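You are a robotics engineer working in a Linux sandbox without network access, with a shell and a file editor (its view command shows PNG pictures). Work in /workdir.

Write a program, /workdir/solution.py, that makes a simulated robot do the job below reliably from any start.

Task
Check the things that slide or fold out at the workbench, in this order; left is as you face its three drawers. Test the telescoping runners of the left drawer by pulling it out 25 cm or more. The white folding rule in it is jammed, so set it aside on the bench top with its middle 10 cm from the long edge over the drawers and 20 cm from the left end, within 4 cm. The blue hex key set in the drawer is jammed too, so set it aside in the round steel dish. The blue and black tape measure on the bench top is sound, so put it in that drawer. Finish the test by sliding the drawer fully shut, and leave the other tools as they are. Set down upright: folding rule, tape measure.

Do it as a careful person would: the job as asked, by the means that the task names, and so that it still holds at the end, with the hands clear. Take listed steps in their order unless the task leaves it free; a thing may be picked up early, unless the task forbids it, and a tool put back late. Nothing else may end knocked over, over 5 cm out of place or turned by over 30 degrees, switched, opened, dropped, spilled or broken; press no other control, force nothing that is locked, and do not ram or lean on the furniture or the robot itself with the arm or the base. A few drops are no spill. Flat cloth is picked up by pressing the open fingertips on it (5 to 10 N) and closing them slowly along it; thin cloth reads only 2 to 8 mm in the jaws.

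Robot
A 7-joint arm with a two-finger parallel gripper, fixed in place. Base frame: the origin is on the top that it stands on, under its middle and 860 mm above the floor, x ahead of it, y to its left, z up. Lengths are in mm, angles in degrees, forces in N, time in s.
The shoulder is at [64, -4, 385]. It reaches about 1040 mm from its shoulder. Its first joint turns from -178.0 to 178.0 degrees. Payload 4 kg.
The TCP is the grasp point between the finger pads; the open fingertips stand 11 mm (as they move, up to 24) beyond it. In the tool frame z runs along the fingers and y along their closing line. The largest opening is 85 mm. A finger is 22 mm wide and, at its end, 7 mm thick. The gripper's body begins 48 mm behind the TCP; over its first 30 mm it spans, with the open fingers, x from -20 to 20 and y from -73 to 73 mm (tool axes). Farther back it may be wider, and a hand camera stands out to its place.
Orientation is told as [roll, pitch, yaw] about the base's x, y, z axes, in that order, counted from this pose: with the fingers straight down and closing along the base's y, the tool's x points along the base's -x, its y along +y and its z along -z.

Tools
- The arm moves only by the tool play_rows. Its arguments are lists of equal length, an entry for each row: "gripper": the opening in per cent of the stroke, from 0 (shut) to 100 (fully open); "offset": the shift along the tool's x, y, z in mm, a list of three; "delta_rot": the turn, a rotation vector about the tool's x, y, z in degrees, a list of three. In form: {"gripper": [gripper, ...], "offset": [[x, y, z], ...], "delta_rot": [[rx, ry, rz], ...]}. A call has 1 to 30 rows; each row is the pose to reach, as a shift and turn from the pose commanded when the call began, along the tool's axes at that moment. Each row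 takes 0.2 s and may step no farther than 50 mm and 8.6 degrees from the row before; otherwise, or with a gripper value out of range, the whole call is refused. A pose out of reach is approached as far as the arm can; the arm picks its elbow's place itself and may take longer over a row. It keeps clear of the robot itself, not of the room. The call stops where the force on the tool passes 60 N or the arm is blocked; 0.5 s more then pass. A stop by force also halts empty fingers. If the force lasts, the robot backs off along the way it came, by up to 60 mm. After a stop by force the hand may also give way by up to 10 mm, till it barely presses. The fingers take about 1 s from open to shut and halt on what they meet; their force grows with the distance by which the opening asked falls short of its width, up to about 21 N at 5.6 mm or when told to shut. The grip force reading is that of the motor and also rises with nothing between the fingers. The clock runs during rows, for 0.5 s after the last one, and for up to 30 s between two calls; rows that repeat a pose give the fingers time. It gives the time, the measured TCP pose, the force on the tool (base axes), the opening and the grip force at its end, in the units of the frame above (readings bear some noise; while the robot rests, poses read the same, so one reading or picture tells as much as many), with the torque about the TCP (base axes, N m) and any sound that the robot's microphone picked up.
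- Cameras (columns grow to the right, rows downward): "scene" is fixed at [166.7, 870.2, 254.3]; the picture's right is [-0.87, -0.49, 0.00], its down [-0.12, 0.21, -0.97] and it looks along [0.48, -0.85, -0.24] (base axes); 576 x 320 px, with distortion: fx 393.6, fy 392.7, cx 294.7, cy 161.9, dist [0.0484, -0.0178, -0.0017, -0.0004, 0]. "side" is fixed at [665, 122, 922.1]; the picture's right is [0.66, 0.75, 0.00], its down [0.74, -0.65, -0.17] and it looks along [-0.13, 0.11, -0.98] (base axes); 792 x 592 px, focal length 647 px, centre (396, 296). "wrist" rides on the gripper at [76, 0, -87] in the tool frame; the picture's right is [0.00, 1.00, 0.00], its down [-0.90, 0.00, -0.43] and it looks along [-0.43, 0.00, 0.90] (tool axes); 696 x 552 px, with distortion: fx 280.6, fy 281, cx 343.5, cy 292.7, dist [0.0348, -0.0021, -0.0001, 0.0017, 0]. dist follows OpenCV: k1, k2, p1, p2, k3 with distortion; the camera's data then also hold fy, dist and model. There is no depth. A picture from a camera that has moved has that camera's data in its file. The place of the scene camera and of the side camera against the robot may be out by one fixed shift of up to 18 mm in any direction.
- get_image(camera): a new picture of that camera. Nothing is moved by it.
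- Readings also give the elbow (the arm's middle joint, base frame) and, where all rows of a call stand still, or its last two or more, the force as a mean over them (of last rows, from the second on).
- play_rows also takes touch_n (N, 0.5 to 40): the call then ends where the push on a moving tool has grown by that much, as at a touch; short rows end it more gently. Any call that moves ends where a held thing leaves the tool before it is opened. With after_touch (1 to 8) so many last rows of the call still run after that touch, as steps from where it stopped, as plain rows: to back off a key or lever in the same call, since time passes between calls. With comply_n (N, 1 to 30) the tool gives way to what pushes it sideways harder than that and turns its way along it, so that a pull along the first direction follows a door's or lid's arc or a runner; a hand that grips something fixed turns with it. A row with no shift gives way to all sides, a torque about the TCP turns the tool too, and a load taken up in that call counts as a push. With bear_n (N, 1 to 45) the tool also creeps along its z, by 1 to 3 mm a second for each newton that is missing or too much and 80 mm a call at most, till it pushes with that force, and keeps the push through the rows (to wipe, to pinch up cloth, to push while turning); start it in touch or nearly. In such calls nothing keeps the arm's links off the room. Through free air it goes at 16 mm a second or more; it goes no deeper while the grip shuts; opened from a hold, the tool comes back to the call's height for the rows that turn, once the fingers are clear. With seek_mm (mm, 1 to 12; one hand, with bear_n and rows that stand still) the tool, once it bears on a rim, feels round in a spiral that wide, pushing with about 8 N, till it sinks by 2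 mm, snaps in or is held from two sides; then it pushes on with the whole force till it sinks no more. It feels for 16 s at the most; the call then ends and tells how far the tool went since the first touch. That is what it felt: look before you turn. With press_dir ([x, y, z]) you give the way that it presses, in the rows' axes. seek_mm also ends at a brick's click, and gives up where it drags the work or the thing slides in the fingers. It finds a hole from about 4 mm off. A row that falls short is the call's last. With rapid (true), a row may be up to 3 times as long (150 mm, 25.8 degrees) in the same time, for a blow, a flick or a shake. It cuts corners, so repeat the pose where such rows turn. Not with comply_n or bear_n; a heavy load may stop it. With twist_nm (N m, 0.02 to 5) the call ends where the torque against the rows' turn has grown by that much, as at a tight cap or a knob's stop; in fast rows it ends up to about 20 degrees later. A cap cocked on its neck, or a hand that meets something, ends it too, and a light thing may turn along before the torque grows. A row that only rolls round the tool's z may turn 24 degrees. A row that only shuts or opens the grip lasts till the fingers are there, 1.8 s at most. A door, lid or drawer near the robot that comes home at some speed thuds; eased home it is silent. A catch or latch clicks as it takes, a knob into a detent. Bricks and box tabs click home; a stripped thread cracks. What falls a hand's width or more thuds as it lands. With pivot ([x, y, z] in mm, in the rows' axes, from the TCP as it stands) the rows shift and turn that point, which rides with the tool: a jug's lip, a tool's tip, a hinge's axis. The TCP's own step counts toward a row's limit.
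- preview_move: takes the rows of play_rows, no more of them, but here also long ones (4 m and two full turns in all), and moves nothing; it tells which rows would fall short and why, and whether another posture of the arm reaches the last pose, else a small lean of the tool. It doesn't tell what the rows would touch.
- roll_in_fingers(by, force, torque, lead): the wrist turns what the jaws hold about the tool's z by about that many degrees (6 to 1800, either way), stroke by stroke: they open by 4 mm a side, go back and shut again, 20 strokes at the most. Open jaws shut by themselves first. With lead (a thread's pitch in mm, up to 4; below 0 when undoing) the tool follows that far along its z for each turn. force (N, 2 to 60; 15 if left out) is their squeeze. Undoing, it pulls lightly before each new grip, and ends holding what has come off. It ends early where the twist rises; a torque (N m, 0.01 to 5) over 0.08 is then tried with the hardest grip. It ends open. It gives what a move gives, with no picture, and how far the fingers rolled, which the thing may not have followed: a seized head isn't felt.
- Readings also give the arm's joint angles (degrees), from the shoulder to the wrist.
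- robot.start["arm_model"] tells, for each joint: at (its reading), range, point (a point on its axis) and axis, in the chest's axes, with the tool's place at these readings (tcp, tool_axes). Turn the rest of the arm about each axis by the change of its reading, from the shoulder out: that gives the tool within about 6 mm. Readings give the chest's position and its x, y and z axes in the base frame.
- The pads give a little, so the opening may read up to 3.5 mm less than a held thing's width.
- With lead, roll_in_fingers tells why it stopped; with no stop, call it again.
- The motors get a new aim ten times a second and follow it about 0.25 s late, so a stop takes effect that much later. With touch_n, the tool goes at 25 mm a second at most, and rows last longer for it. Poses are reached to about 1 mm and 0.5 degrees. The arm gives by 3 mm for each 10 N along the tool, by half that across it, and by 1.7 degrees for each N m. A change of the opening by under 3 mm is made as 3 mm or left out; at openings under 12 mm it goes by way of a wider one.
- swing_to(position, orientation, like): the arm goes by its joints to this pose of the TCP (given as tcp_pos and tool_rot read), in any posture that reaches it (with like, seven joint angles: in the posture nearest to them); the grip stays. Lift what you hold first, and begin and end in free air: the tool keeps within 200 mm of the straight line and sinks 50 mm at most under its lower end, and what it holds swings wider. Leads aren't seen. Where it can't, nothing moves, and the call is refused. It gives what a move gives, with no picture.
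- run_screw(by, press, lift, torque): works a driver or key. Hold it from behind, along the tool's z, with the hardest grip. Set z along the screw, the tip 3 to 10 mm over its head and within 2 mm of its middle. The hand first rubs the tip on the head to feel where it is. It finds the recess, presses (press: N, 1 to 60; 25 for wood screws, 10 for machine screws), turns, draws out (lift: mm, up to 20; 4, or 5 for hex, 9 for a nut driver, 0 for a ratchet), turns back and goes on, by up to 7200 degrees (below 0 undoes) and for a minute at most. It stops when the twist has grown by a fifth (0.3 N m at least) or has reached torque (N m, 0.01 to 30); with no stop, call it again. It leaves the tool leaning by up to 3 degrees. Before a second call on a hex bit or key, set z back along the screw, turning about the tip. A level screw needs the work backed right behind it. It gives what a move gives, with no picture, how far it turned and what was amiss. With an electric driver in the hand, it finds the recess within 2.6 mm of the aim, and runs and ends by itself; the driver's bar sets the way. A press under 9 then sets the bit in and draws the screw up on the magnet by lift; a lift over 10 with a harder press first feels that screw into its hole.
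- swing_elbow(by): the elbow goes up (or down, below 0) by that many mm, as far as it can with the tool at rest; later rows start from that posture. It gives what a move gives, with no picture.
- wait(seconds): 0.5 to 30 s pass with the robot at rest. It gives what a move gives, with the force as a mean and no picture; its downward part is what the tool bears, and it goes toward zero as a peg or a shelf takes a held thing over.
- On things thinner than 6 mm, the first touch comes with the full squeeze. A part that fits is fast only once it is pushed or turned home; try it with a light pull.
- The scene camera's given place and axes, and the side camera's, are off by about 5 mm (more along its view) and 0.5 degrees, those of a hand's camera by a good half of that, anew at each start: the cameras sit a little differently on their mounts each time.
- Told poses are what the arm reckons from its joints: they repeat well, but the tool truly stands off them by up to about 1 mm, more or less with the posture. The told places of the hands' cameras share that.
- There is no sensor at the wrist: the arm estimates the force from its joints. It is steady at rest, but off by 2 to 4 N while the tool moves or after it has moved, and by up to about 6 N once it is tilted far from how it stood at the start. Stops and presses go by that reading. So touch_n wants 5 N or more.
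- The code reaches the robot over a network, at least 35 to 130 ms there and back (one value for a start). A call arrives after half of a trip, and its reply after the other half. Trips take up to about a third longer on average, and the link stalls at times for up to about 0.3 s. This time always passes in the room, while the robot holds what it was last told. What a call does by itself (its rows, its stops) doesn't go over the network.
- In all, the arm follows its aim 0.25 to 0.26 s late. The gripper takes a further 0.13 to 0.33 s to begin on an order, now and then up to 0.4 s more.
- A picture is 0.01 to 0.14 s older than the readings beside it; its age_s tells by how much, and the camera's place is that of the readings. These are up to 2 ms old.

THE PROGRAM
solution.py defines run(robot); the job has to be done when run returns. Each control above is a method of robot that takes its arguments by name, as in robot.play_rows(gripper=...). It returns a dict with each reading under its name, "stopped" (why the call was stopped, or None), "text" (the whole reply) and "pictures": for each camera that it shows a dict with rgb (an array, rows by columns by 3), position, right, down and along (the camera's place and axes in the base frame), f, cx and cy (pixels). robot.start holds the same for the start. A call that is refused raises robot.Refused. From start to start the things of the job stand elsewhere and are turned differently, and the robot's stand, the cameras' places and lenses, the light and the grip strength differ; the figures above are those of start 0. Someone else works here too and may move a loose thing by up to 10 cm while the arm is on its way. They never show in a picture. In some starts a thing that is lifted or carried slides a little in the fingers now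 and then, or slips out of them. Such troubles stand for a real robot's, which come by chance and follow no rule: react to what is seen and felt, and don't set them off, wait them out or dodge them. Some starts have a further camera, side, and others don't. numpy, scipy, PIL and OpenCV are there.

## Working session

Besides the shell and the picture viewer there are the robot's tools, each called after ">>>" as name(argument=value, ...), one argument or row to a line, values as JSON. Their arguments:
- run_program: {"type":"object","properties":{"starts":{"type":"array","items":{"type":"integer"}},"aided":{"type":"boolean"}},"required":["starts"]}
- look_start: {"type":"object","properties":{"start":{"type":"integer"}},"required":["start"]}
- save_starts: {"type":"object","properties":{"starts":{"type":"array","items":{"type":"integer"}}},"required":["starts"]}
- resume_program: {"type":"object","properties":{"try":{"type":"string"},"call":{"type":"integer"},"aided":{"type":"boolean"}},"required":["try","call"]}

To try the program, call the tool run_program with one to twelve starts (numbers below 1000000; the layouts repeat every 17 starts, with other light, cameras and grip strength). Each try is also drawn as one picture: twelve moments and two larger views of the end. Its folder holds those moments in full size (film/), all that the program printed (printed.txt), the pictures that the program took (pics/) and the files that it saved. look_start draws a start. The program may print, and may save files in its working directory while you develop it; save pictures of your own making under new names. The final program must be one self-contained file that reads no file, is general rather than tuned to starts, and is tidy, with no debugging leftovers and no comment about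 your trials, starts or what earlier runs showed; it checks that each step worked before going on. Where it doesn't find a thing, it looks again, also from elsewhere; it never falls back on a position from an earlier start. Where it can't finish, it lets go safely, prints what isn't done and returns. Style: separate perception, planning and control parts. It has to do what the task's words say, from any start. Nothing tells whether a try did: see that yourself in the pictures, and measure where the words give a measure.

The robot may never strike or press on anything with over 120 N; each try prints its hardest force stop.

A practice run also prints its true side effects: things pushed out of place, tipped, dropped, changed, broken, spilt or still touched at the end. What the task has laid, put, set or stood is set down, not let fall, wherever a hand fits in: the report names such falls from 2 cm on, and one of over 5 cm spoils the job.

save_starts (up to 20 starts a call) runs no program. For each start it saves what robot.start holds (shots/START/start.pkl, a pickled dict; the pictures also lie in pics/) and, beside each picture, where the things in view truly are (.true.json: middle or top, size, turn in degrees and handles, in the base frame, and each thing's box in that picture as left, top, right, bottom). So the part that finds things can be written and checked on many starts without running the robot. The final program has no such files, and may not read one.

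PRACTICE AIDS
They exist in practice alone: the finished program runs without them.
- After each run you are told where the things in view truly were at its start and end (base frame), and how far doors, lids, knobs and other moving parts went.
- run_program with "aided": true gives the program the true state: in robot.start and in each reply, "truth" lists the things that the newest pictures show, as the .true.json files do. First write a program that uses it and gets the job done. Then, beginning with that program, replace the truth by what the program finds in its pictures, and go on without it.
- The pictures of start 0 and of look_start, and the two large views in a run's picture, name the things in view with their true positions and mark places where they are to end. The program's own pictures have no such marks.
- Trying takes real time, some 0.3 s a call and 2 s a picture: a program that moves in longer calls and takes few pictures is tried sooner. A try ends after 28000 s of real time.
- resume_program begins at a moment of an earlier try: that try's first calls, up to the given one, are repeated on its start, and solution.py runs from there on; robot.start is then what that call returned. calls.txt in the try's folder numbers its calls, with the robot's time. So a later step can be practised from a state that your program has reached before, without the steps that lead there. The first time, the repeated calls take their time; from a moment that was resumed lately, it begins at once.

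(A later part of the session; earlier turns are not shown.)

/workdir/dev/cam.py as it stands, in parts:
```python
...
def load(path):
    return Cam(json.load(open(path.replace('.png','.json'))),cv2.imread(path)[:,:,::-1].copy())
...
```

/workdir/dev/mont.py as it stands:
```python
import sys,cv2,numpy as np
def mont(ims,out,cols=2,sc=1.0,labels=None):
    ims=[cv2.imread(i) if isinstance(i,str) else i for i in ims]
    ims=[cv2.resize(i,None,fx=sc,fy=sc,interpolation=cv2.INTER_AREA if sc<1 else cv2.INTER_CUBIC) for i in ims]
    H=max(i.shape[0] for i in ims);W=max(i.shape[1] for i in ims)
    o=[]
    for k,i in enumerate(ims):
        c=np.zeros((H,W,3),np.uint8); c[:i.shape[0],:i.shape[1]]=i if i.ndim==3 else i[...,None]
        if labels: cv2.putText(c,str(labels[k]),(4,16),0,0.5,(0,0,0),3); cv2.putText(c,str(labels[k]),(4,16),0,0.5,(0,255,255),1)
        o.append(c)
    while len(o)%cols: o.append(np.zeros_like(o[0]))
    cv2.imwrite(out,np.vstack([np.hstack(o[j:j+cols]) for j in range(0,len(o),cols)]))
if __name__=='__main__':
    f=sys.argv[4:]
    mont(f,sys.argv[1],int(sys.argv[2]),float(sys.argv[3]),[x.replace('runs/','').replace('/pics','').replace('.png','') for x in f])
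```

View /workdir/view/a.png

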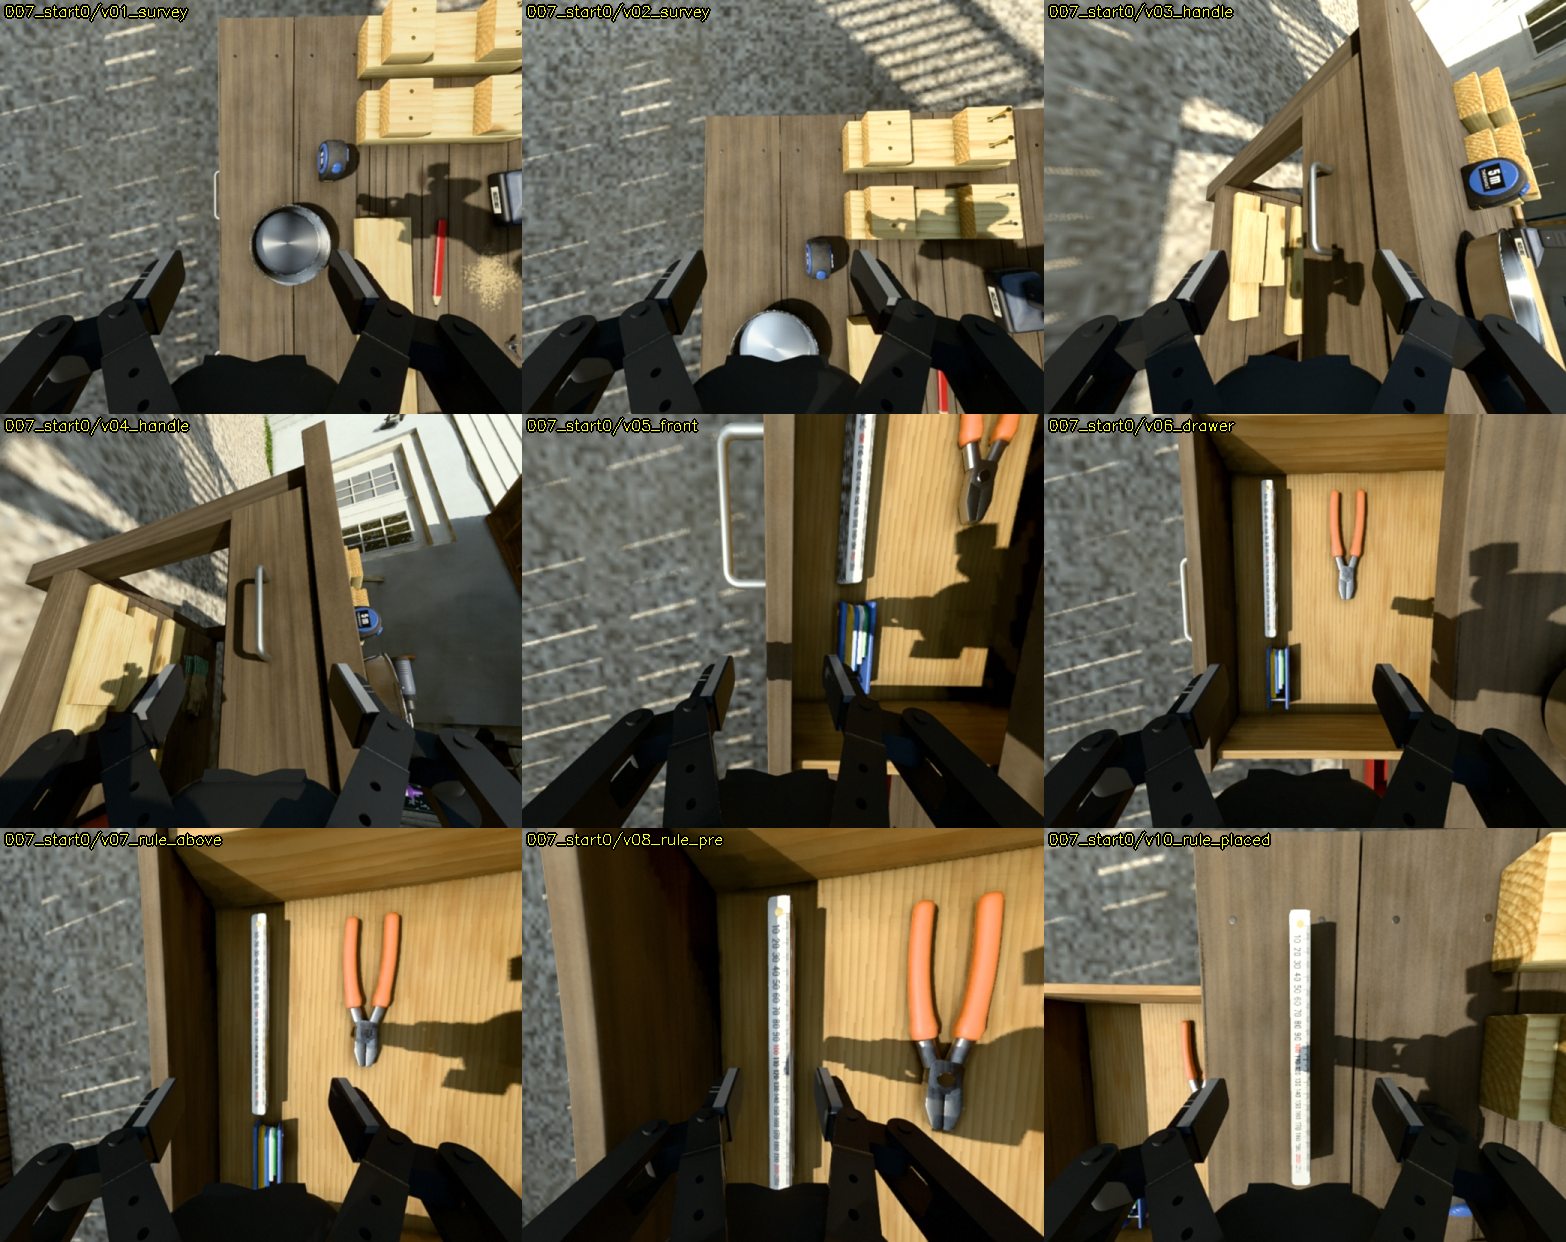

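```bash
cd /workdir; mkdir -p src; cat > src/0_head.py <<'EOF'
"""Test the left drawer of the workbench and sort the folding rule, hex key set and tape measure.

The file has four parts: perception, planning, control, and the job that uses them.
Lengths are in mm, angles in degrees.  Once the bench is found, all places are told in its frame:
the origin is the front left corner of the top, x runs along the front edge towards the left end,
y points out the way the drawers open, and z is up.
"""
from dataclasses import dataclass, field, replace
from itertools import product

import cv2
import numpy as np
from scipy.optimize import minimize
from scipy.spatial.transform import Rotation

X, Y, Z = np.eye(3)


def turn(axis, degrees):
    """Rotation matrix about a unit axis."""
    return Rotation.from_rotvec(np.asarray(axis) * degrees, degrees=True).as_matrix()


@dataclass
class Box:
    """An upright box, turned by yaw about its vertical axis."""
    centre: np.ndarray
    size: np.ndarray
    yaw: float = 0.0

    @classmethod
    def between(cls, low, high):
        low, high = np.array(low, float), np.array(high, float)
        return cls((low + high) / 2, high - low)

    def local(self, points):
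        return (points - self.centre) @ turn(Z, self.yaw)

    def distance(self, points):
        """Distance of each point from the surface; below zero inside."""
        over = np.abs(self.local(points)) - self.size / 2
        return np.linalg.norm(np.maximum(over, 0), axis=-1) + np.minimum(over.max(axis=-1), 0)

    def hides(self, eye, points):
        """Whether the box stands between the eye and each point."""
        start = self.local(eye)
        way = self.local(points) - start + 1e-9
        near, far = (-self.size / 2 - start) / way, (self.size / 2 - start) / way
        enter, leave = np.minimum(near, far).max(axis=-1), np.maximum(near, far).min(axis=-1)
        return (enter < leave) & (enter < 1) & (leave > 0)


@dataclass
class Frame:
    """An upright frame, given by its origin and yaw in the robot's base frame."""
    origin: np.ndarray = field(default_factory=lambda: np.zeros(3))
    yaw: float = 0.0

    @property
    def axes(self):
        return turn(Z, self.yaw)

    def from_base(self, point):
        return (np.asarray(point, float) - self.origin) @ self.axes

    def to_base(self, point):
        return self.axes @ point + self.origin


def finger_links(opening):
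    """The links of one finger as (start, end, radius, half breadth), in the tool's y-z plane."""
    half = opening / 2
    angle = np.arccos((half - 5.7) / 57.5) - np.arctan2(44, 37)
    sin, cos = np.sin(angle), np.cos(angle)
    reach = 37 * sin + 44 * cos - 44
    knuckle = (30.6 + 31.5 * cos + 4.1 * sin, -83.5 + 31.5 * sin - 4.1 * cos)
    heel, joint = (half + 25.5, reach - 40), (half + 7.5, reach - 33.5)
    return [((half + 3.5, reach + 7.5), (half + 3.5, reach - 23), 3.5, 11),
            ((half + 8, reach - 8), (half + 12, reach - 26), 4, 11),
            (joint, heel, 7, 13.5), (heel, knuckle, 7, 13.5), (knuckle, (30.6, -83.5), 7, 13.5),
            (joint, (13.2, -77.5), 6, 19.5)]

EOF
cat > src/1_view.py <<'EOF'

# ---------------------------------------------------------------------------------------------
# Perception
# ---------------------------------------------------------------------------------------------

class View:
    """A picture of the wrist camera, with the colour measures that tell tools from wood."""

    def __init__(self, picture, frame, tcp, tool, opening):
        self.eye = frame.from_base(picture['position'])
        self.axes = np.array([picture[k] for k in ('right', 'down', 'along')]) @ frame.axes
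        self.focal = np.array([picture['f'], picture.get('fy', picture['f'])])
        self.middle = np.array([picture['cx'], picture['cy']])
        self.dist = picture.get('dist', [0] * 5)
        red, green, blue = cv2.split(cv2.GaussianBlur(np.float32(picture['rgb']), (0, 0), 0.8))
        self.warm = (red - blue) / (red + blue + 12)
        self.ruddy = (red - green) / (red + green + 12)
        self.pale = np.log(np.minimum(red, blue) + 12)
        self.clear = self._outside_hand(tcp, tool, opening)

    def _outside_hand(self, tcp, tool, opening):
        parts = [list(product((-32, 32), (-40, 40), (-62, -85)))]
        for (start, end, radius, breadth), side in product(finger_links(opening), (1, -1)):
            pad = (-radius - 1, radius + 1)
            parts.append([(x, side * (y + dy), z + dz) for (y, z), x, dy, dz
                          in product((start, end), (-breadth - 1, breadth + 1), pad, pad)])
        clear = np.ones(self.warm.shape, np.float32)
        for corners in parts:
            outline = self.pixels(np.array(corners) @ tool.T + tcp, distort=False)
            cv2.fillConvexPoly(clear, cv2.convexHull(np.int32(np.clip(outline, -4000, 4000))), 0)
        return cv2.erode(clear, np.ones((7, 7)))

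    def pixels(self, points, distort=True):
        seen = (points - self.eye) @ self.axes.T
        flat = seen[..., :2] / np.maximum(seen[..., 2:], 1)
        if distort:
            k1, k2, p1, p2, k3 = self.dist
            x, y = np.moveaxis(np.clip(flat, -2, 2), -1, 0)
            r2 = x * x + y * y
            gain = 1 + r2 * (k1 + r2 * (k2 + r2 * k3))
            flat = np.stack([x * gain + 2 * p1 * x * y + p2 * (r2 + 2 * x * x),
                             y * gain + 2 * p2 * x * y + p1 * (r2 + 2 * y * y)], axis=-1)
        return flat * self.focal + self.middle

    def sample(self, layer, points, blockers=()):
        """Values of a layer at a 2-D array of points; NaN where the point is not in sight."""
        where = np.float32(self.pixels(points))
        values, clear = (cv2.remap(image, where, None, cv2.INTER_LINEAR) for image in (layer, self.clear))
        hidden = clear < 0.99
        for box in blockers:
            hidden |= box.hides(self.eye, points)
        return np.where(hidden, np.nan, values)


def mean_seen(values, axis=None, share=0.3, default=0.0):
    """Mean of the values in sight, or the default where fewer than that share are."""
    seen = np.isfinite(values)
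    mean = np.where(seen, values, 0).sum(axis) / np.maximum(seen.sum(axis), 1)
    return np.where(seen.mean(axis) >= share, mean, default)

EOF
cat > dev/off.py <<'EOF'
import sys,glob,json,os,time; sys.path.insert(0,'dev')
from mont import mont
for f in sorted(glob.glob('src/[0-4]_*.py')): exec(compile(open(f).read(),f,'exec'))
R0=np.diag([-1.,1,-1])
def loadv(f,frame=None):
    frame=frame or Frame()
    d=json.load(open(f[:-4]+'.json')); d['rgb']=cv2.imread(f)[:,:,::-1].copy()
    R=frame.axes.T@Rotation.from_euler('xyz',d['rot'],degrees=True).as_matrix()@R0
    v=View(d,frame,frame.from_base(d['tcp']),R,d['opening']); v.rgb=d['rgb']; v.truth={t['name']:t for t in d.get('truth',[])}; v.f=f; v.d=d
    return v
def cmap(a,lo,hi):
    o=cv2.applyColorMap(np.clip((np.nan_to_num(a)-lo)/(hi-lo)*255,0,255).astype(np.uint8),cv2.COLORMAP_TURBO); o[~np.isfinite(a)]=0; return o
def hx_of(d):
    for f in sorted(glob.glob(d+'/v*.json')):
        for t in json.load(open(f)).get('truth',[]):
            if t['name']=='left bench drawer': return t['handles'][0][0]
RUNS=sorted(d for d in glob.glob('runs/*') if glob.glob(d+'/v*_survey.png') and int(d[5:8])>=6)
EOF
cat > dev/t3.py <<'EOF'
exec(open('dev/off.py').read())
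ims=[];lab=[]
for d in RUNS:
    vs=[loadv(f) for f in sorted(glob.glob(d+'/v*_survey.png'))]
    xs=np.arange(1150,400,-3.);ys=np.arange(350,-150,-3.)
    P=np.stack(np.broadcast_arrays(xs[:,None],ys[None,:],0.),-1)
    v=vs[1]
    rgb=np.dstack([np.nan_to_num(v.sample(np.float32(v.rgb[...,k]),P)) for k in(2,1,0)]).astype(np.uint8)
    ims.append(np.hstack([rgb,cmap(v.sample(v.warm,P),-.15,.35)]));lab.append(d[5:])
mont(ims,'view/a.png',5,1.0,lab)
EOF
python3 dev/t3.py
```

```text
(no output)
```

View /workdir/view/a.png

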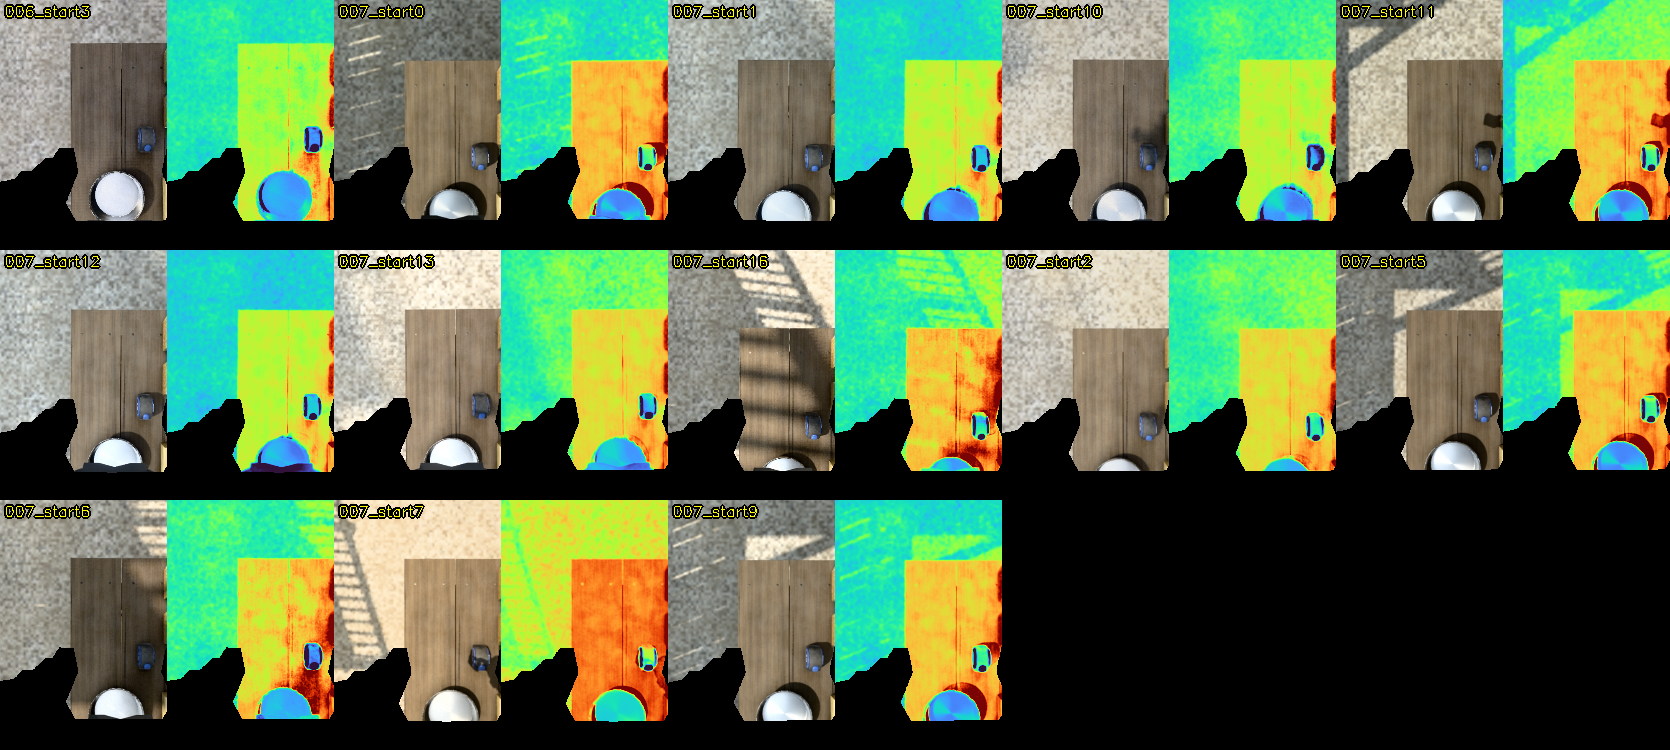

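```bash
cd /workdir; sed -i 's/product((-32, 32), (-40, 40), (-62, -85))/product((-37, 37), (-42, 42), (-62, -85))/' src/1_view.py; cat > src/2_bench.py <<'EOF'

def edge_scores(views, origin, along, outward, spans, offsets):
    """How well each line on the bench plane parts warm wood (inside) from the floor in all views."""
    points = origin + spans[:, None, None] * along + offsets[None, :, None] * outward
    steps = []
    for view in views:
        warm = view.sample(view.warm, points)
        for depth in (4, 24):
            mean = cv2.blur(np.nan_to_num(warm), (depth, 1))
            mean[cv2.dilate(np.uint8(np.isnan(warm)), np.ones((1, depth))) > 0] = np.nan
            step = np.full_like(mean, np.nan)
            step[:, depth // 2:-depth // 2] = mean[:, :-depth] - mean[:, depth:]
            steps.append(step)
    agreed = mean_seen(np.clip(np.min(steps, axis=0), -0.1, 0.1), axis=0, share=0.25)
    sharp = sum(mean_seen(np.clip(step, -0.2, 0.2), axis=0, share=0.25) for step in steps[::2])
    return agreed, sharp


def outer_edge(views, origin, yaws, spans, offsets):
    """Yaw and offset of the outermost line that all views agree on, or None."""
    scores = [edge_scores(views, origin, turn(Z, yaw) @ X, turn(Z, yaw) @ Y, spans, offsets) for yaw in yaws]
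    agreed, sharp = np.moveaxis(np.array(scores), 1, 0)
    rows, columns = np.nonzero(agreed > max(0.02, 0.6 * agreed.max()))
    if not len(rows):
        return None
    outer = offsets[columns] > offsets[columns].max() - 20
    best = np.argmax(np.where(outer, sharp[rows, columns], -1))
    return yaws[rows[best]], offsets[columns[best]] - 0.5


def find_bench(views):
    """The frame of the bench, from views taken at different places above it; None if not seen."""
    below = np.mean([view.eye for view in views], axis=0) * [1, 1, 0]
    spans = np.arange(-250, 300, 8.0)
    front = outer_edge(views, below, np.arange(-12, 12.1, 0.5), spans, np.arange(-100, 320.0))
    if front is None:
        return None
    below = below + turn(Z, front[0]) @ Y * front[1]
    front = outer_edge(views, below, front[0] + np.arange(-1, 1.01, 0.1), spans, np.arange(-40, 40.0))
    if front is None:
        return None
    yaw = front[0]
    below = below + turn(Z, yaw) @ Y * front[1]
    end = outer_edge(views, below, [yaw - 90], np.arange(10, 250, 4.0), np.arange(-100, 650.0))
    if end is None:
        return None
    return Frame(below + turn(Z, yaw) @ X * end[1], yaw)

EOF
cat > dev/t4.py <<'EOF'
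exec(open('dev/off.py').read())
for d in RUNS:
    vs=[loadv(f) for f in sorted(glob.glob(d+'/v*_survey.png'))]
    t=time.time(); b=find_bench(vs); hx=hx_of(d)
    print(d,b and (np.round(b.origin-[hx+340,140,0],1),round(b.yaw,2)),round(time.time()-t,1))
EOF
python3 dev/t4.py
```

```text
runs/006_start3 None 0.2
runs/007_start0 (array([-1.9,  0.7,  0. ]), np.float64(0.2)) 0.2
runs/007_start1 (array([1.4, 1.8, 0. ]), np.float64(-0.2)) 0.2
runs/007_start10 (array([ 2.1, -2. ,  0. ]), np.float64(-0.2)) 0.2
runs/007_start11 (array([ 0.6, -2.1,  0. ]), np.float64(0.1)) 0.3
runs/007_start12 (array([ 1.7, -1.8,  0. ]), np.float64(-0.4)) 0.2
runs/007_start13 (array([ 3.2, -1.2,  0. ]), np.float64(0.3)) 0.3
runs/007_start16 (array([-3.8, -3.2,  0. ]), np.float64(-0.2)) 0.2
runs/007_start2 (array([-5.2, -0.3,  0. ]), np.float64(-0.0)) 0.3
runs/007_start5 (array([ 1.6, -0. ,  0. ]), np.float64(0.1)) 0.2
runs/007_start6 (array([ 7. , -1.5,  0. ]), np.float64(-0.2)) 0.3
runs/007_start7 (array([ 6.4, -0.2,  0. ]), np.float64(-0.0)) 0.3
runs/007_start9 (array([1. , 1.3, 0. ]), np.float64(0.1)) 0.2
```

```bash
cd /workdir; cat >> src/2_bench.py <<'EOF'

def bar_scores(views, xs, ys, zs):
    """For each place, how much a steel bar along x there stands out from the wood, per view."""
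    points = np.stack(np.broadcast_arrays(xs[None, None, :], ys[:, None, None], zs[None, :, None]), axis=-1)
    points = points.reshape(-1, len(xs), 3)
    scores = []
    for view in views:
        across = np.cross(X, points[:, :1] - view.eye)
        across /= np.linalg.norm(across, axis=-1, keepdims=True)
        left, *bar, right = (view.sample(view.warm, points + across * side) for side in (-9, -2.5, 0, 2.5, 9))
        scores.append(np.minimum(left, right) - np.mean(bar, axis=0))
    return np.nan_to_num(np.clip(scores, -0.2, 0.2)).reshape(len(views), len(ys), len(zs), len(xs))


def find_handle(views):
    """The middle of the bar handle nearest to the left end of the bench; None if not seen."""
    xs, ys, zs = np.arange(-760, -60, 5.0), np.arange(0, 60, 2.0), np.arange(-220, -60, 2.0)
    scores = bar_scores(views, xs, ys, zs)
    span = int(HANDLE_LENGTH / 5)
    score = np.min([cv2.blur(s.reshape(-1, len(xs)), (span, 1)).reshape(s.shape) for s in scores], axis=0)
    if score.max() < 0.03:
        return None
    good = np.argwhere(score > 0.7 * score.max())
    good = good[xs[good[:, 2]] > xs[good[:, 2]].max() - HANDLE_LENGTH]
    j, k, i = good[np.argmax(score[tuple(good.T)])]
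    xs, ys, zs = xs[i] + np.arange(-100, 100.0), ys[j] + np.arange(-8, 8, 0.5), zs[k] + np.arange(-8, 8, 0.5)
    scores = bar_scores(views, xs, ys, zs).sum(axis=0)
    score = cv2.blur(scores.reshape(-1, len(xs)), (HANDLE_LENGTH, 1)).reshape(scores.shape)
    weight = np.maximum(score - 0.9 * score.max(), 0)
    j, k, i = (np.tensordot(weight, np.indices(weight.shape), axes=([0, 1, 2], [1, 2, 3])) / weight.sum())
    return np.array([xs[0] + i, ys[0] + j / 2, zs[0] + k / 2])

EOF
cat > dev/t5.py <<'EOF'
exec(open('dev/off.py').read())
HANDLE_LENGTH=120
for d in RUNS:
    hx=hx_of(d); b=Frame(np.array([hx+340,140,0.]),0)
    vs=[loadv(f,b) for f in sorted(glob.glob(d+'/v*_handle.png'))]
    t=time.time(); h=find_handle(vs)
    sc=bar_scores(vs,h[0]+np.arange(-55,55.),h[1:2],h[2:3]).mean(axis=(1,2,3))
    print(d,h is not None and np.round(b.to_base(h)-[hx,168,-109],1),sc.round(3),round(time.time()-t,1))
EOF
python3 dev/t5.py
```

```text
runs/006_start3 [ 1.  -1.5  0.2] [0.199 0.195] 0.4
runs/007_start0 [ 3.5 -2.6 -1. ] [0.199 0.199] 0.3
runs/007_start1 [ 2.2 -0.1 -1.3] [0.2 0.2] 0.4
runs/007_start10 [ 2.5 -0.1  1. ] [0.199 0.193] 0.4
runs/007_start11 [ 3.1 -1.7  2.3] [0.198 0.198] 0.4
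runs/007_start12 [ 3.7 -0.9 -2.1] [0.199 0.199] 0.3
runs/007_start13 [ 5.6 -2.6 -0.5] [0.2   0.193] 0.4
runs/007_start16 [ 0.2 -2.5 -1.5] [0.198 0.196] 0.4
runs/007_start2 [-1.4 -0.8 -0.5] [0.2 0.2] 0.5
runs/007_start5 [-0.2 -2.1  1.6] [0.2 0.2] 0.4
runs/007_start6 [5.9 0.4 3.5] [0.2 0.2] 0.4
runs/007_start7 [ 4.6 -1.9  0. ] [0.2   0.194] 0.4
runs/007_start9 [ 1.4 -1.1 -0.3] [0.2   0.197] 0.4
```

```bash
cd /workdir; cat > dev/t6.py <<'EOF'
exec(open('dev/off.py').read())
ims=[];lab=[]
for d in RUNS[:12]:
    hx=hx_of(d); b=Frame(np.array([hx+340,140,0.]),0)
    v=loadv(sorted(glob.glob(d+'/v*_drawer.png'))[0],b)
    xs=np.arange(-130,-550,-1.3);ys=np.arange(275,40,-1.3)
    P=np.stack(np.broadcast_arrays(xs[:,None],ys[None,:],-132.),-1)
    rgb=np.dstack([np.nan_to_num(v.sample(np.float32(v.rgb[...,k]),P)) for k in(2,1,0)]).astype(np.uint8)
    ims.append(np.hstack([rgb,cmap(v.sample(v.warm,P),-.3,.7),cmap(v.sample(v.pale,P),2.5,5.6)]));lab.append(d[5:])
mont(ims,'view/a.png',3,1.0,lab)
EOF
python3 dev/t6.py
```

```text
(no output)
```

View /workdir/view/a.png

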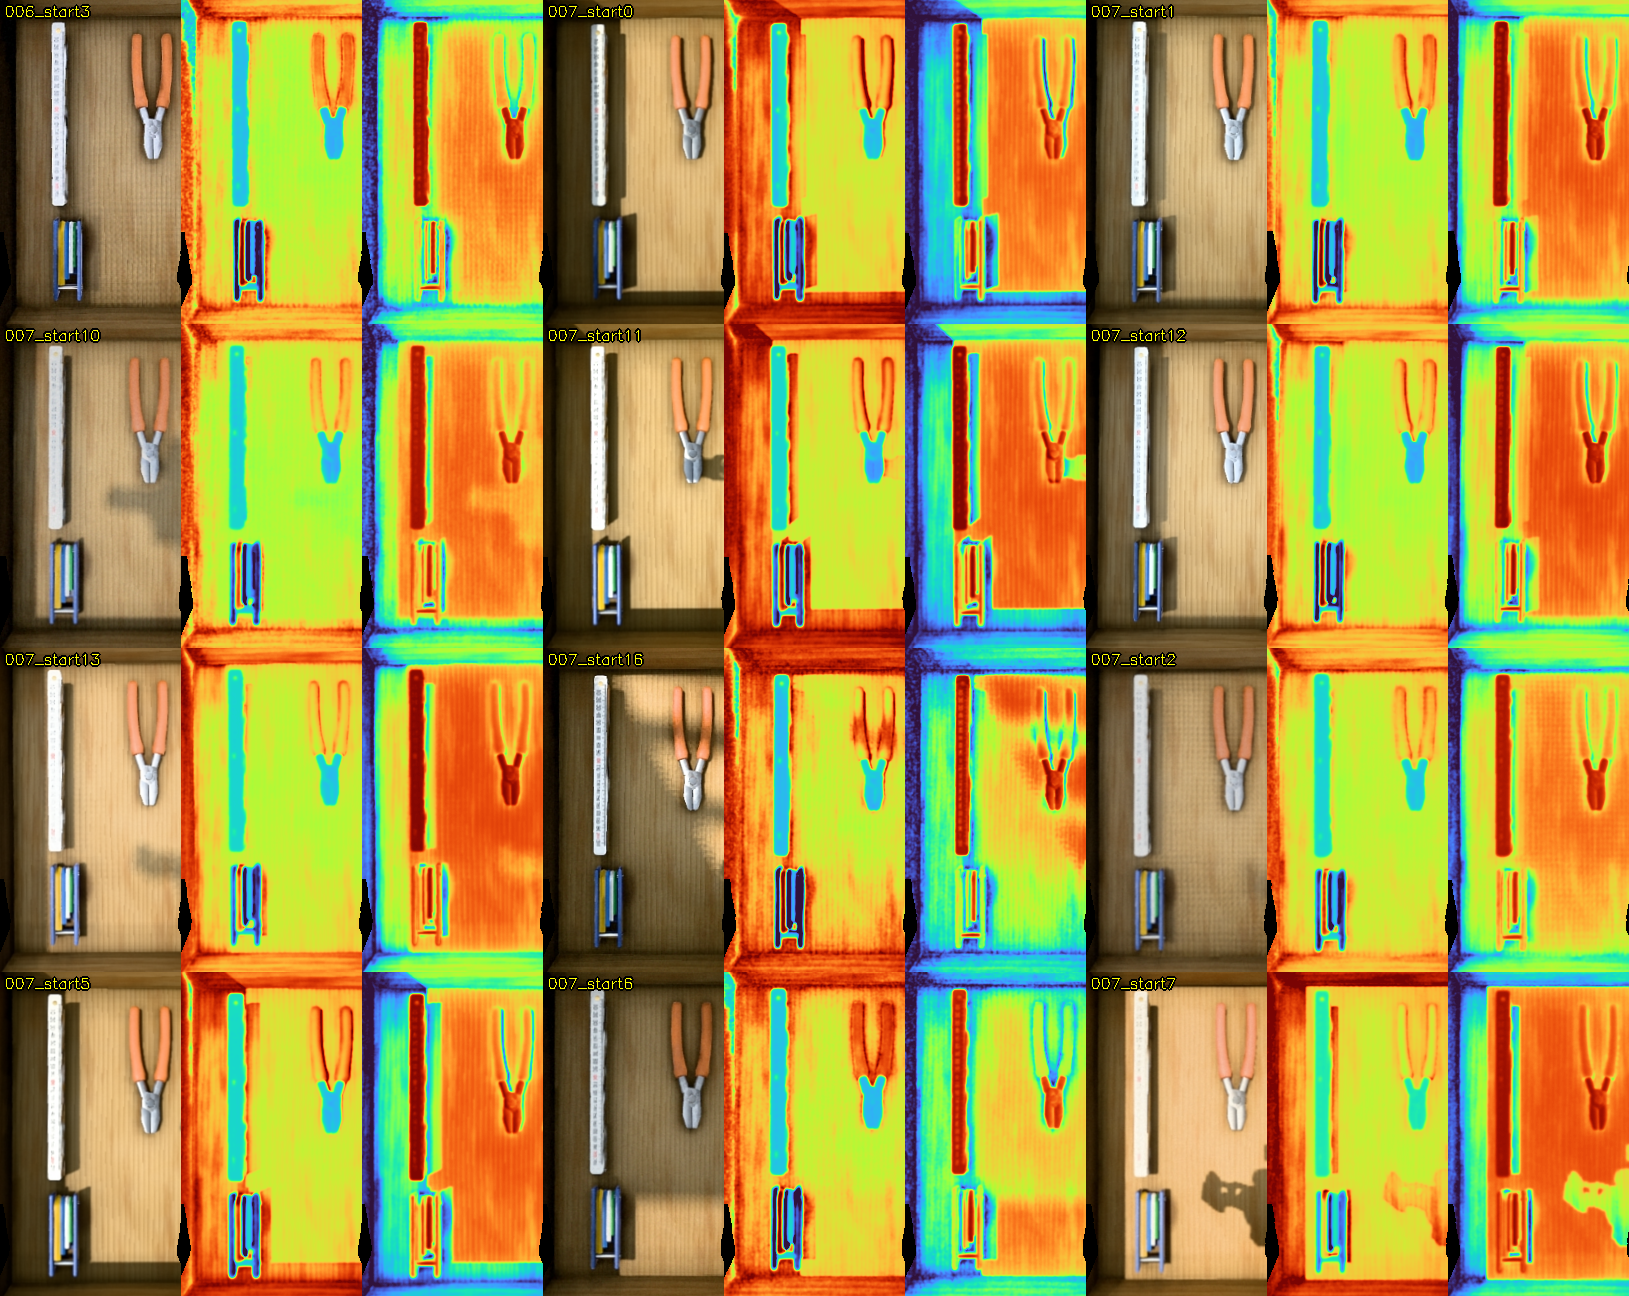

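```bash
cd /workdir; ls runs/007_start6/*.png runs/007_start13/*.png | xargs -n1 basename | tr '\n' ' '; cat > dev/t7.py <<'EOF'
exec(open('dev/off.py').read())
ims=[];lab=[]
def add(d,tag,name,k=0):
    fs=sorted(glob.glob(f'runs/{d}/v*_{tag}.png'))
    v=loadv(fs[k]); c=np.array(v.truth[name]['centre'])
    uv=v.pixels(c).astype(int); r=130
    def crop(a): 
        a=cv2.copyMakeBorder(a,r,r,r,r,cv2.BORDER_CONSTANT); return a[uv[1]:uv[1]+2*r,uv[0]+30:uv[0]+2*r-30]
    ims.append(np.hstack([crop(v.rgb[:,:,::-1].copy()),crop(cmap(np.where(v.clear>0,v.warm,np.nan),-.3,.7))])); lab.append(d[9:]+' '+tag)
add('007_start6','rule_lost','folding rule',-1);add('007_start13','rule_lost','folding rule',-1)
add('007_start6','drawer','folding rule',-1);add('007_start13','drawer','folding rule',-1)
for d in('007_start7','007_start16','007_start12','007_start10'): add(d,'rule_placed','folding rule')
for d in('007_start7','007_start16','007_start12','007_start10'): add(d,'hex_placed','hex key set')
for d in('007_start7','007_start16','007_start12','007_start10'): add(d,'tape_above','tape measure')
for d in('007_start7','007_start16','007_start12','007_start10'): add(d,'tape_placed','tape measure')
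mont(ims,'view/a.png',4,1.0,lab)
EOF
python3 dev/t7.py
```

```text
film.png v01_survey.png v02_survey.png v03_handle.png v04_handle.png v05_front.png v06_drawer.png v07_rule_above.png v08_rule_pre.png v09_rule_lost.png v10_drawer.png v11_hex_above.png v12_hex_pre.png v13_hex_lost.png v14_hex_above.png v15_hex_pre.png v16_hex_lost.png v17_hex_above.png v18_hex_pre.png v19_hex_held.png v20_hex_placed.png v21_drawer.png v22_bench.png v23_tape_above.png v24_tape_pre.png v25_tape_held.png v26_tape_lost.png v27_tape_above.png v28_tape_pre.png v29_tape_held.png v30_tape_placed.png v31_front.png v32_end.png film.png v01_survey.png v02_survey.png v03_handle.png v04_handle.png v05_front.png v06_drawer.png v07_rule_above.png v08_rule_pre.png v09_rule_lost.png v10_rule_above.png v11_rule_pre.png v12_rule_lost.png v13_drawer.png v14_hex_above.png v15_hex_pre.png v16_hex_held.png v17_hex_placed.png v18_drawer.png v19_bench.png v20_tape_above.png v21_tape_pre.png v22_tape_held.png v23_tape_lost.png v24_tape_above.png v25_tape_pre.png v26_tape_held.png v27_tape_placed.png v28_front.png v29_end.png 
```

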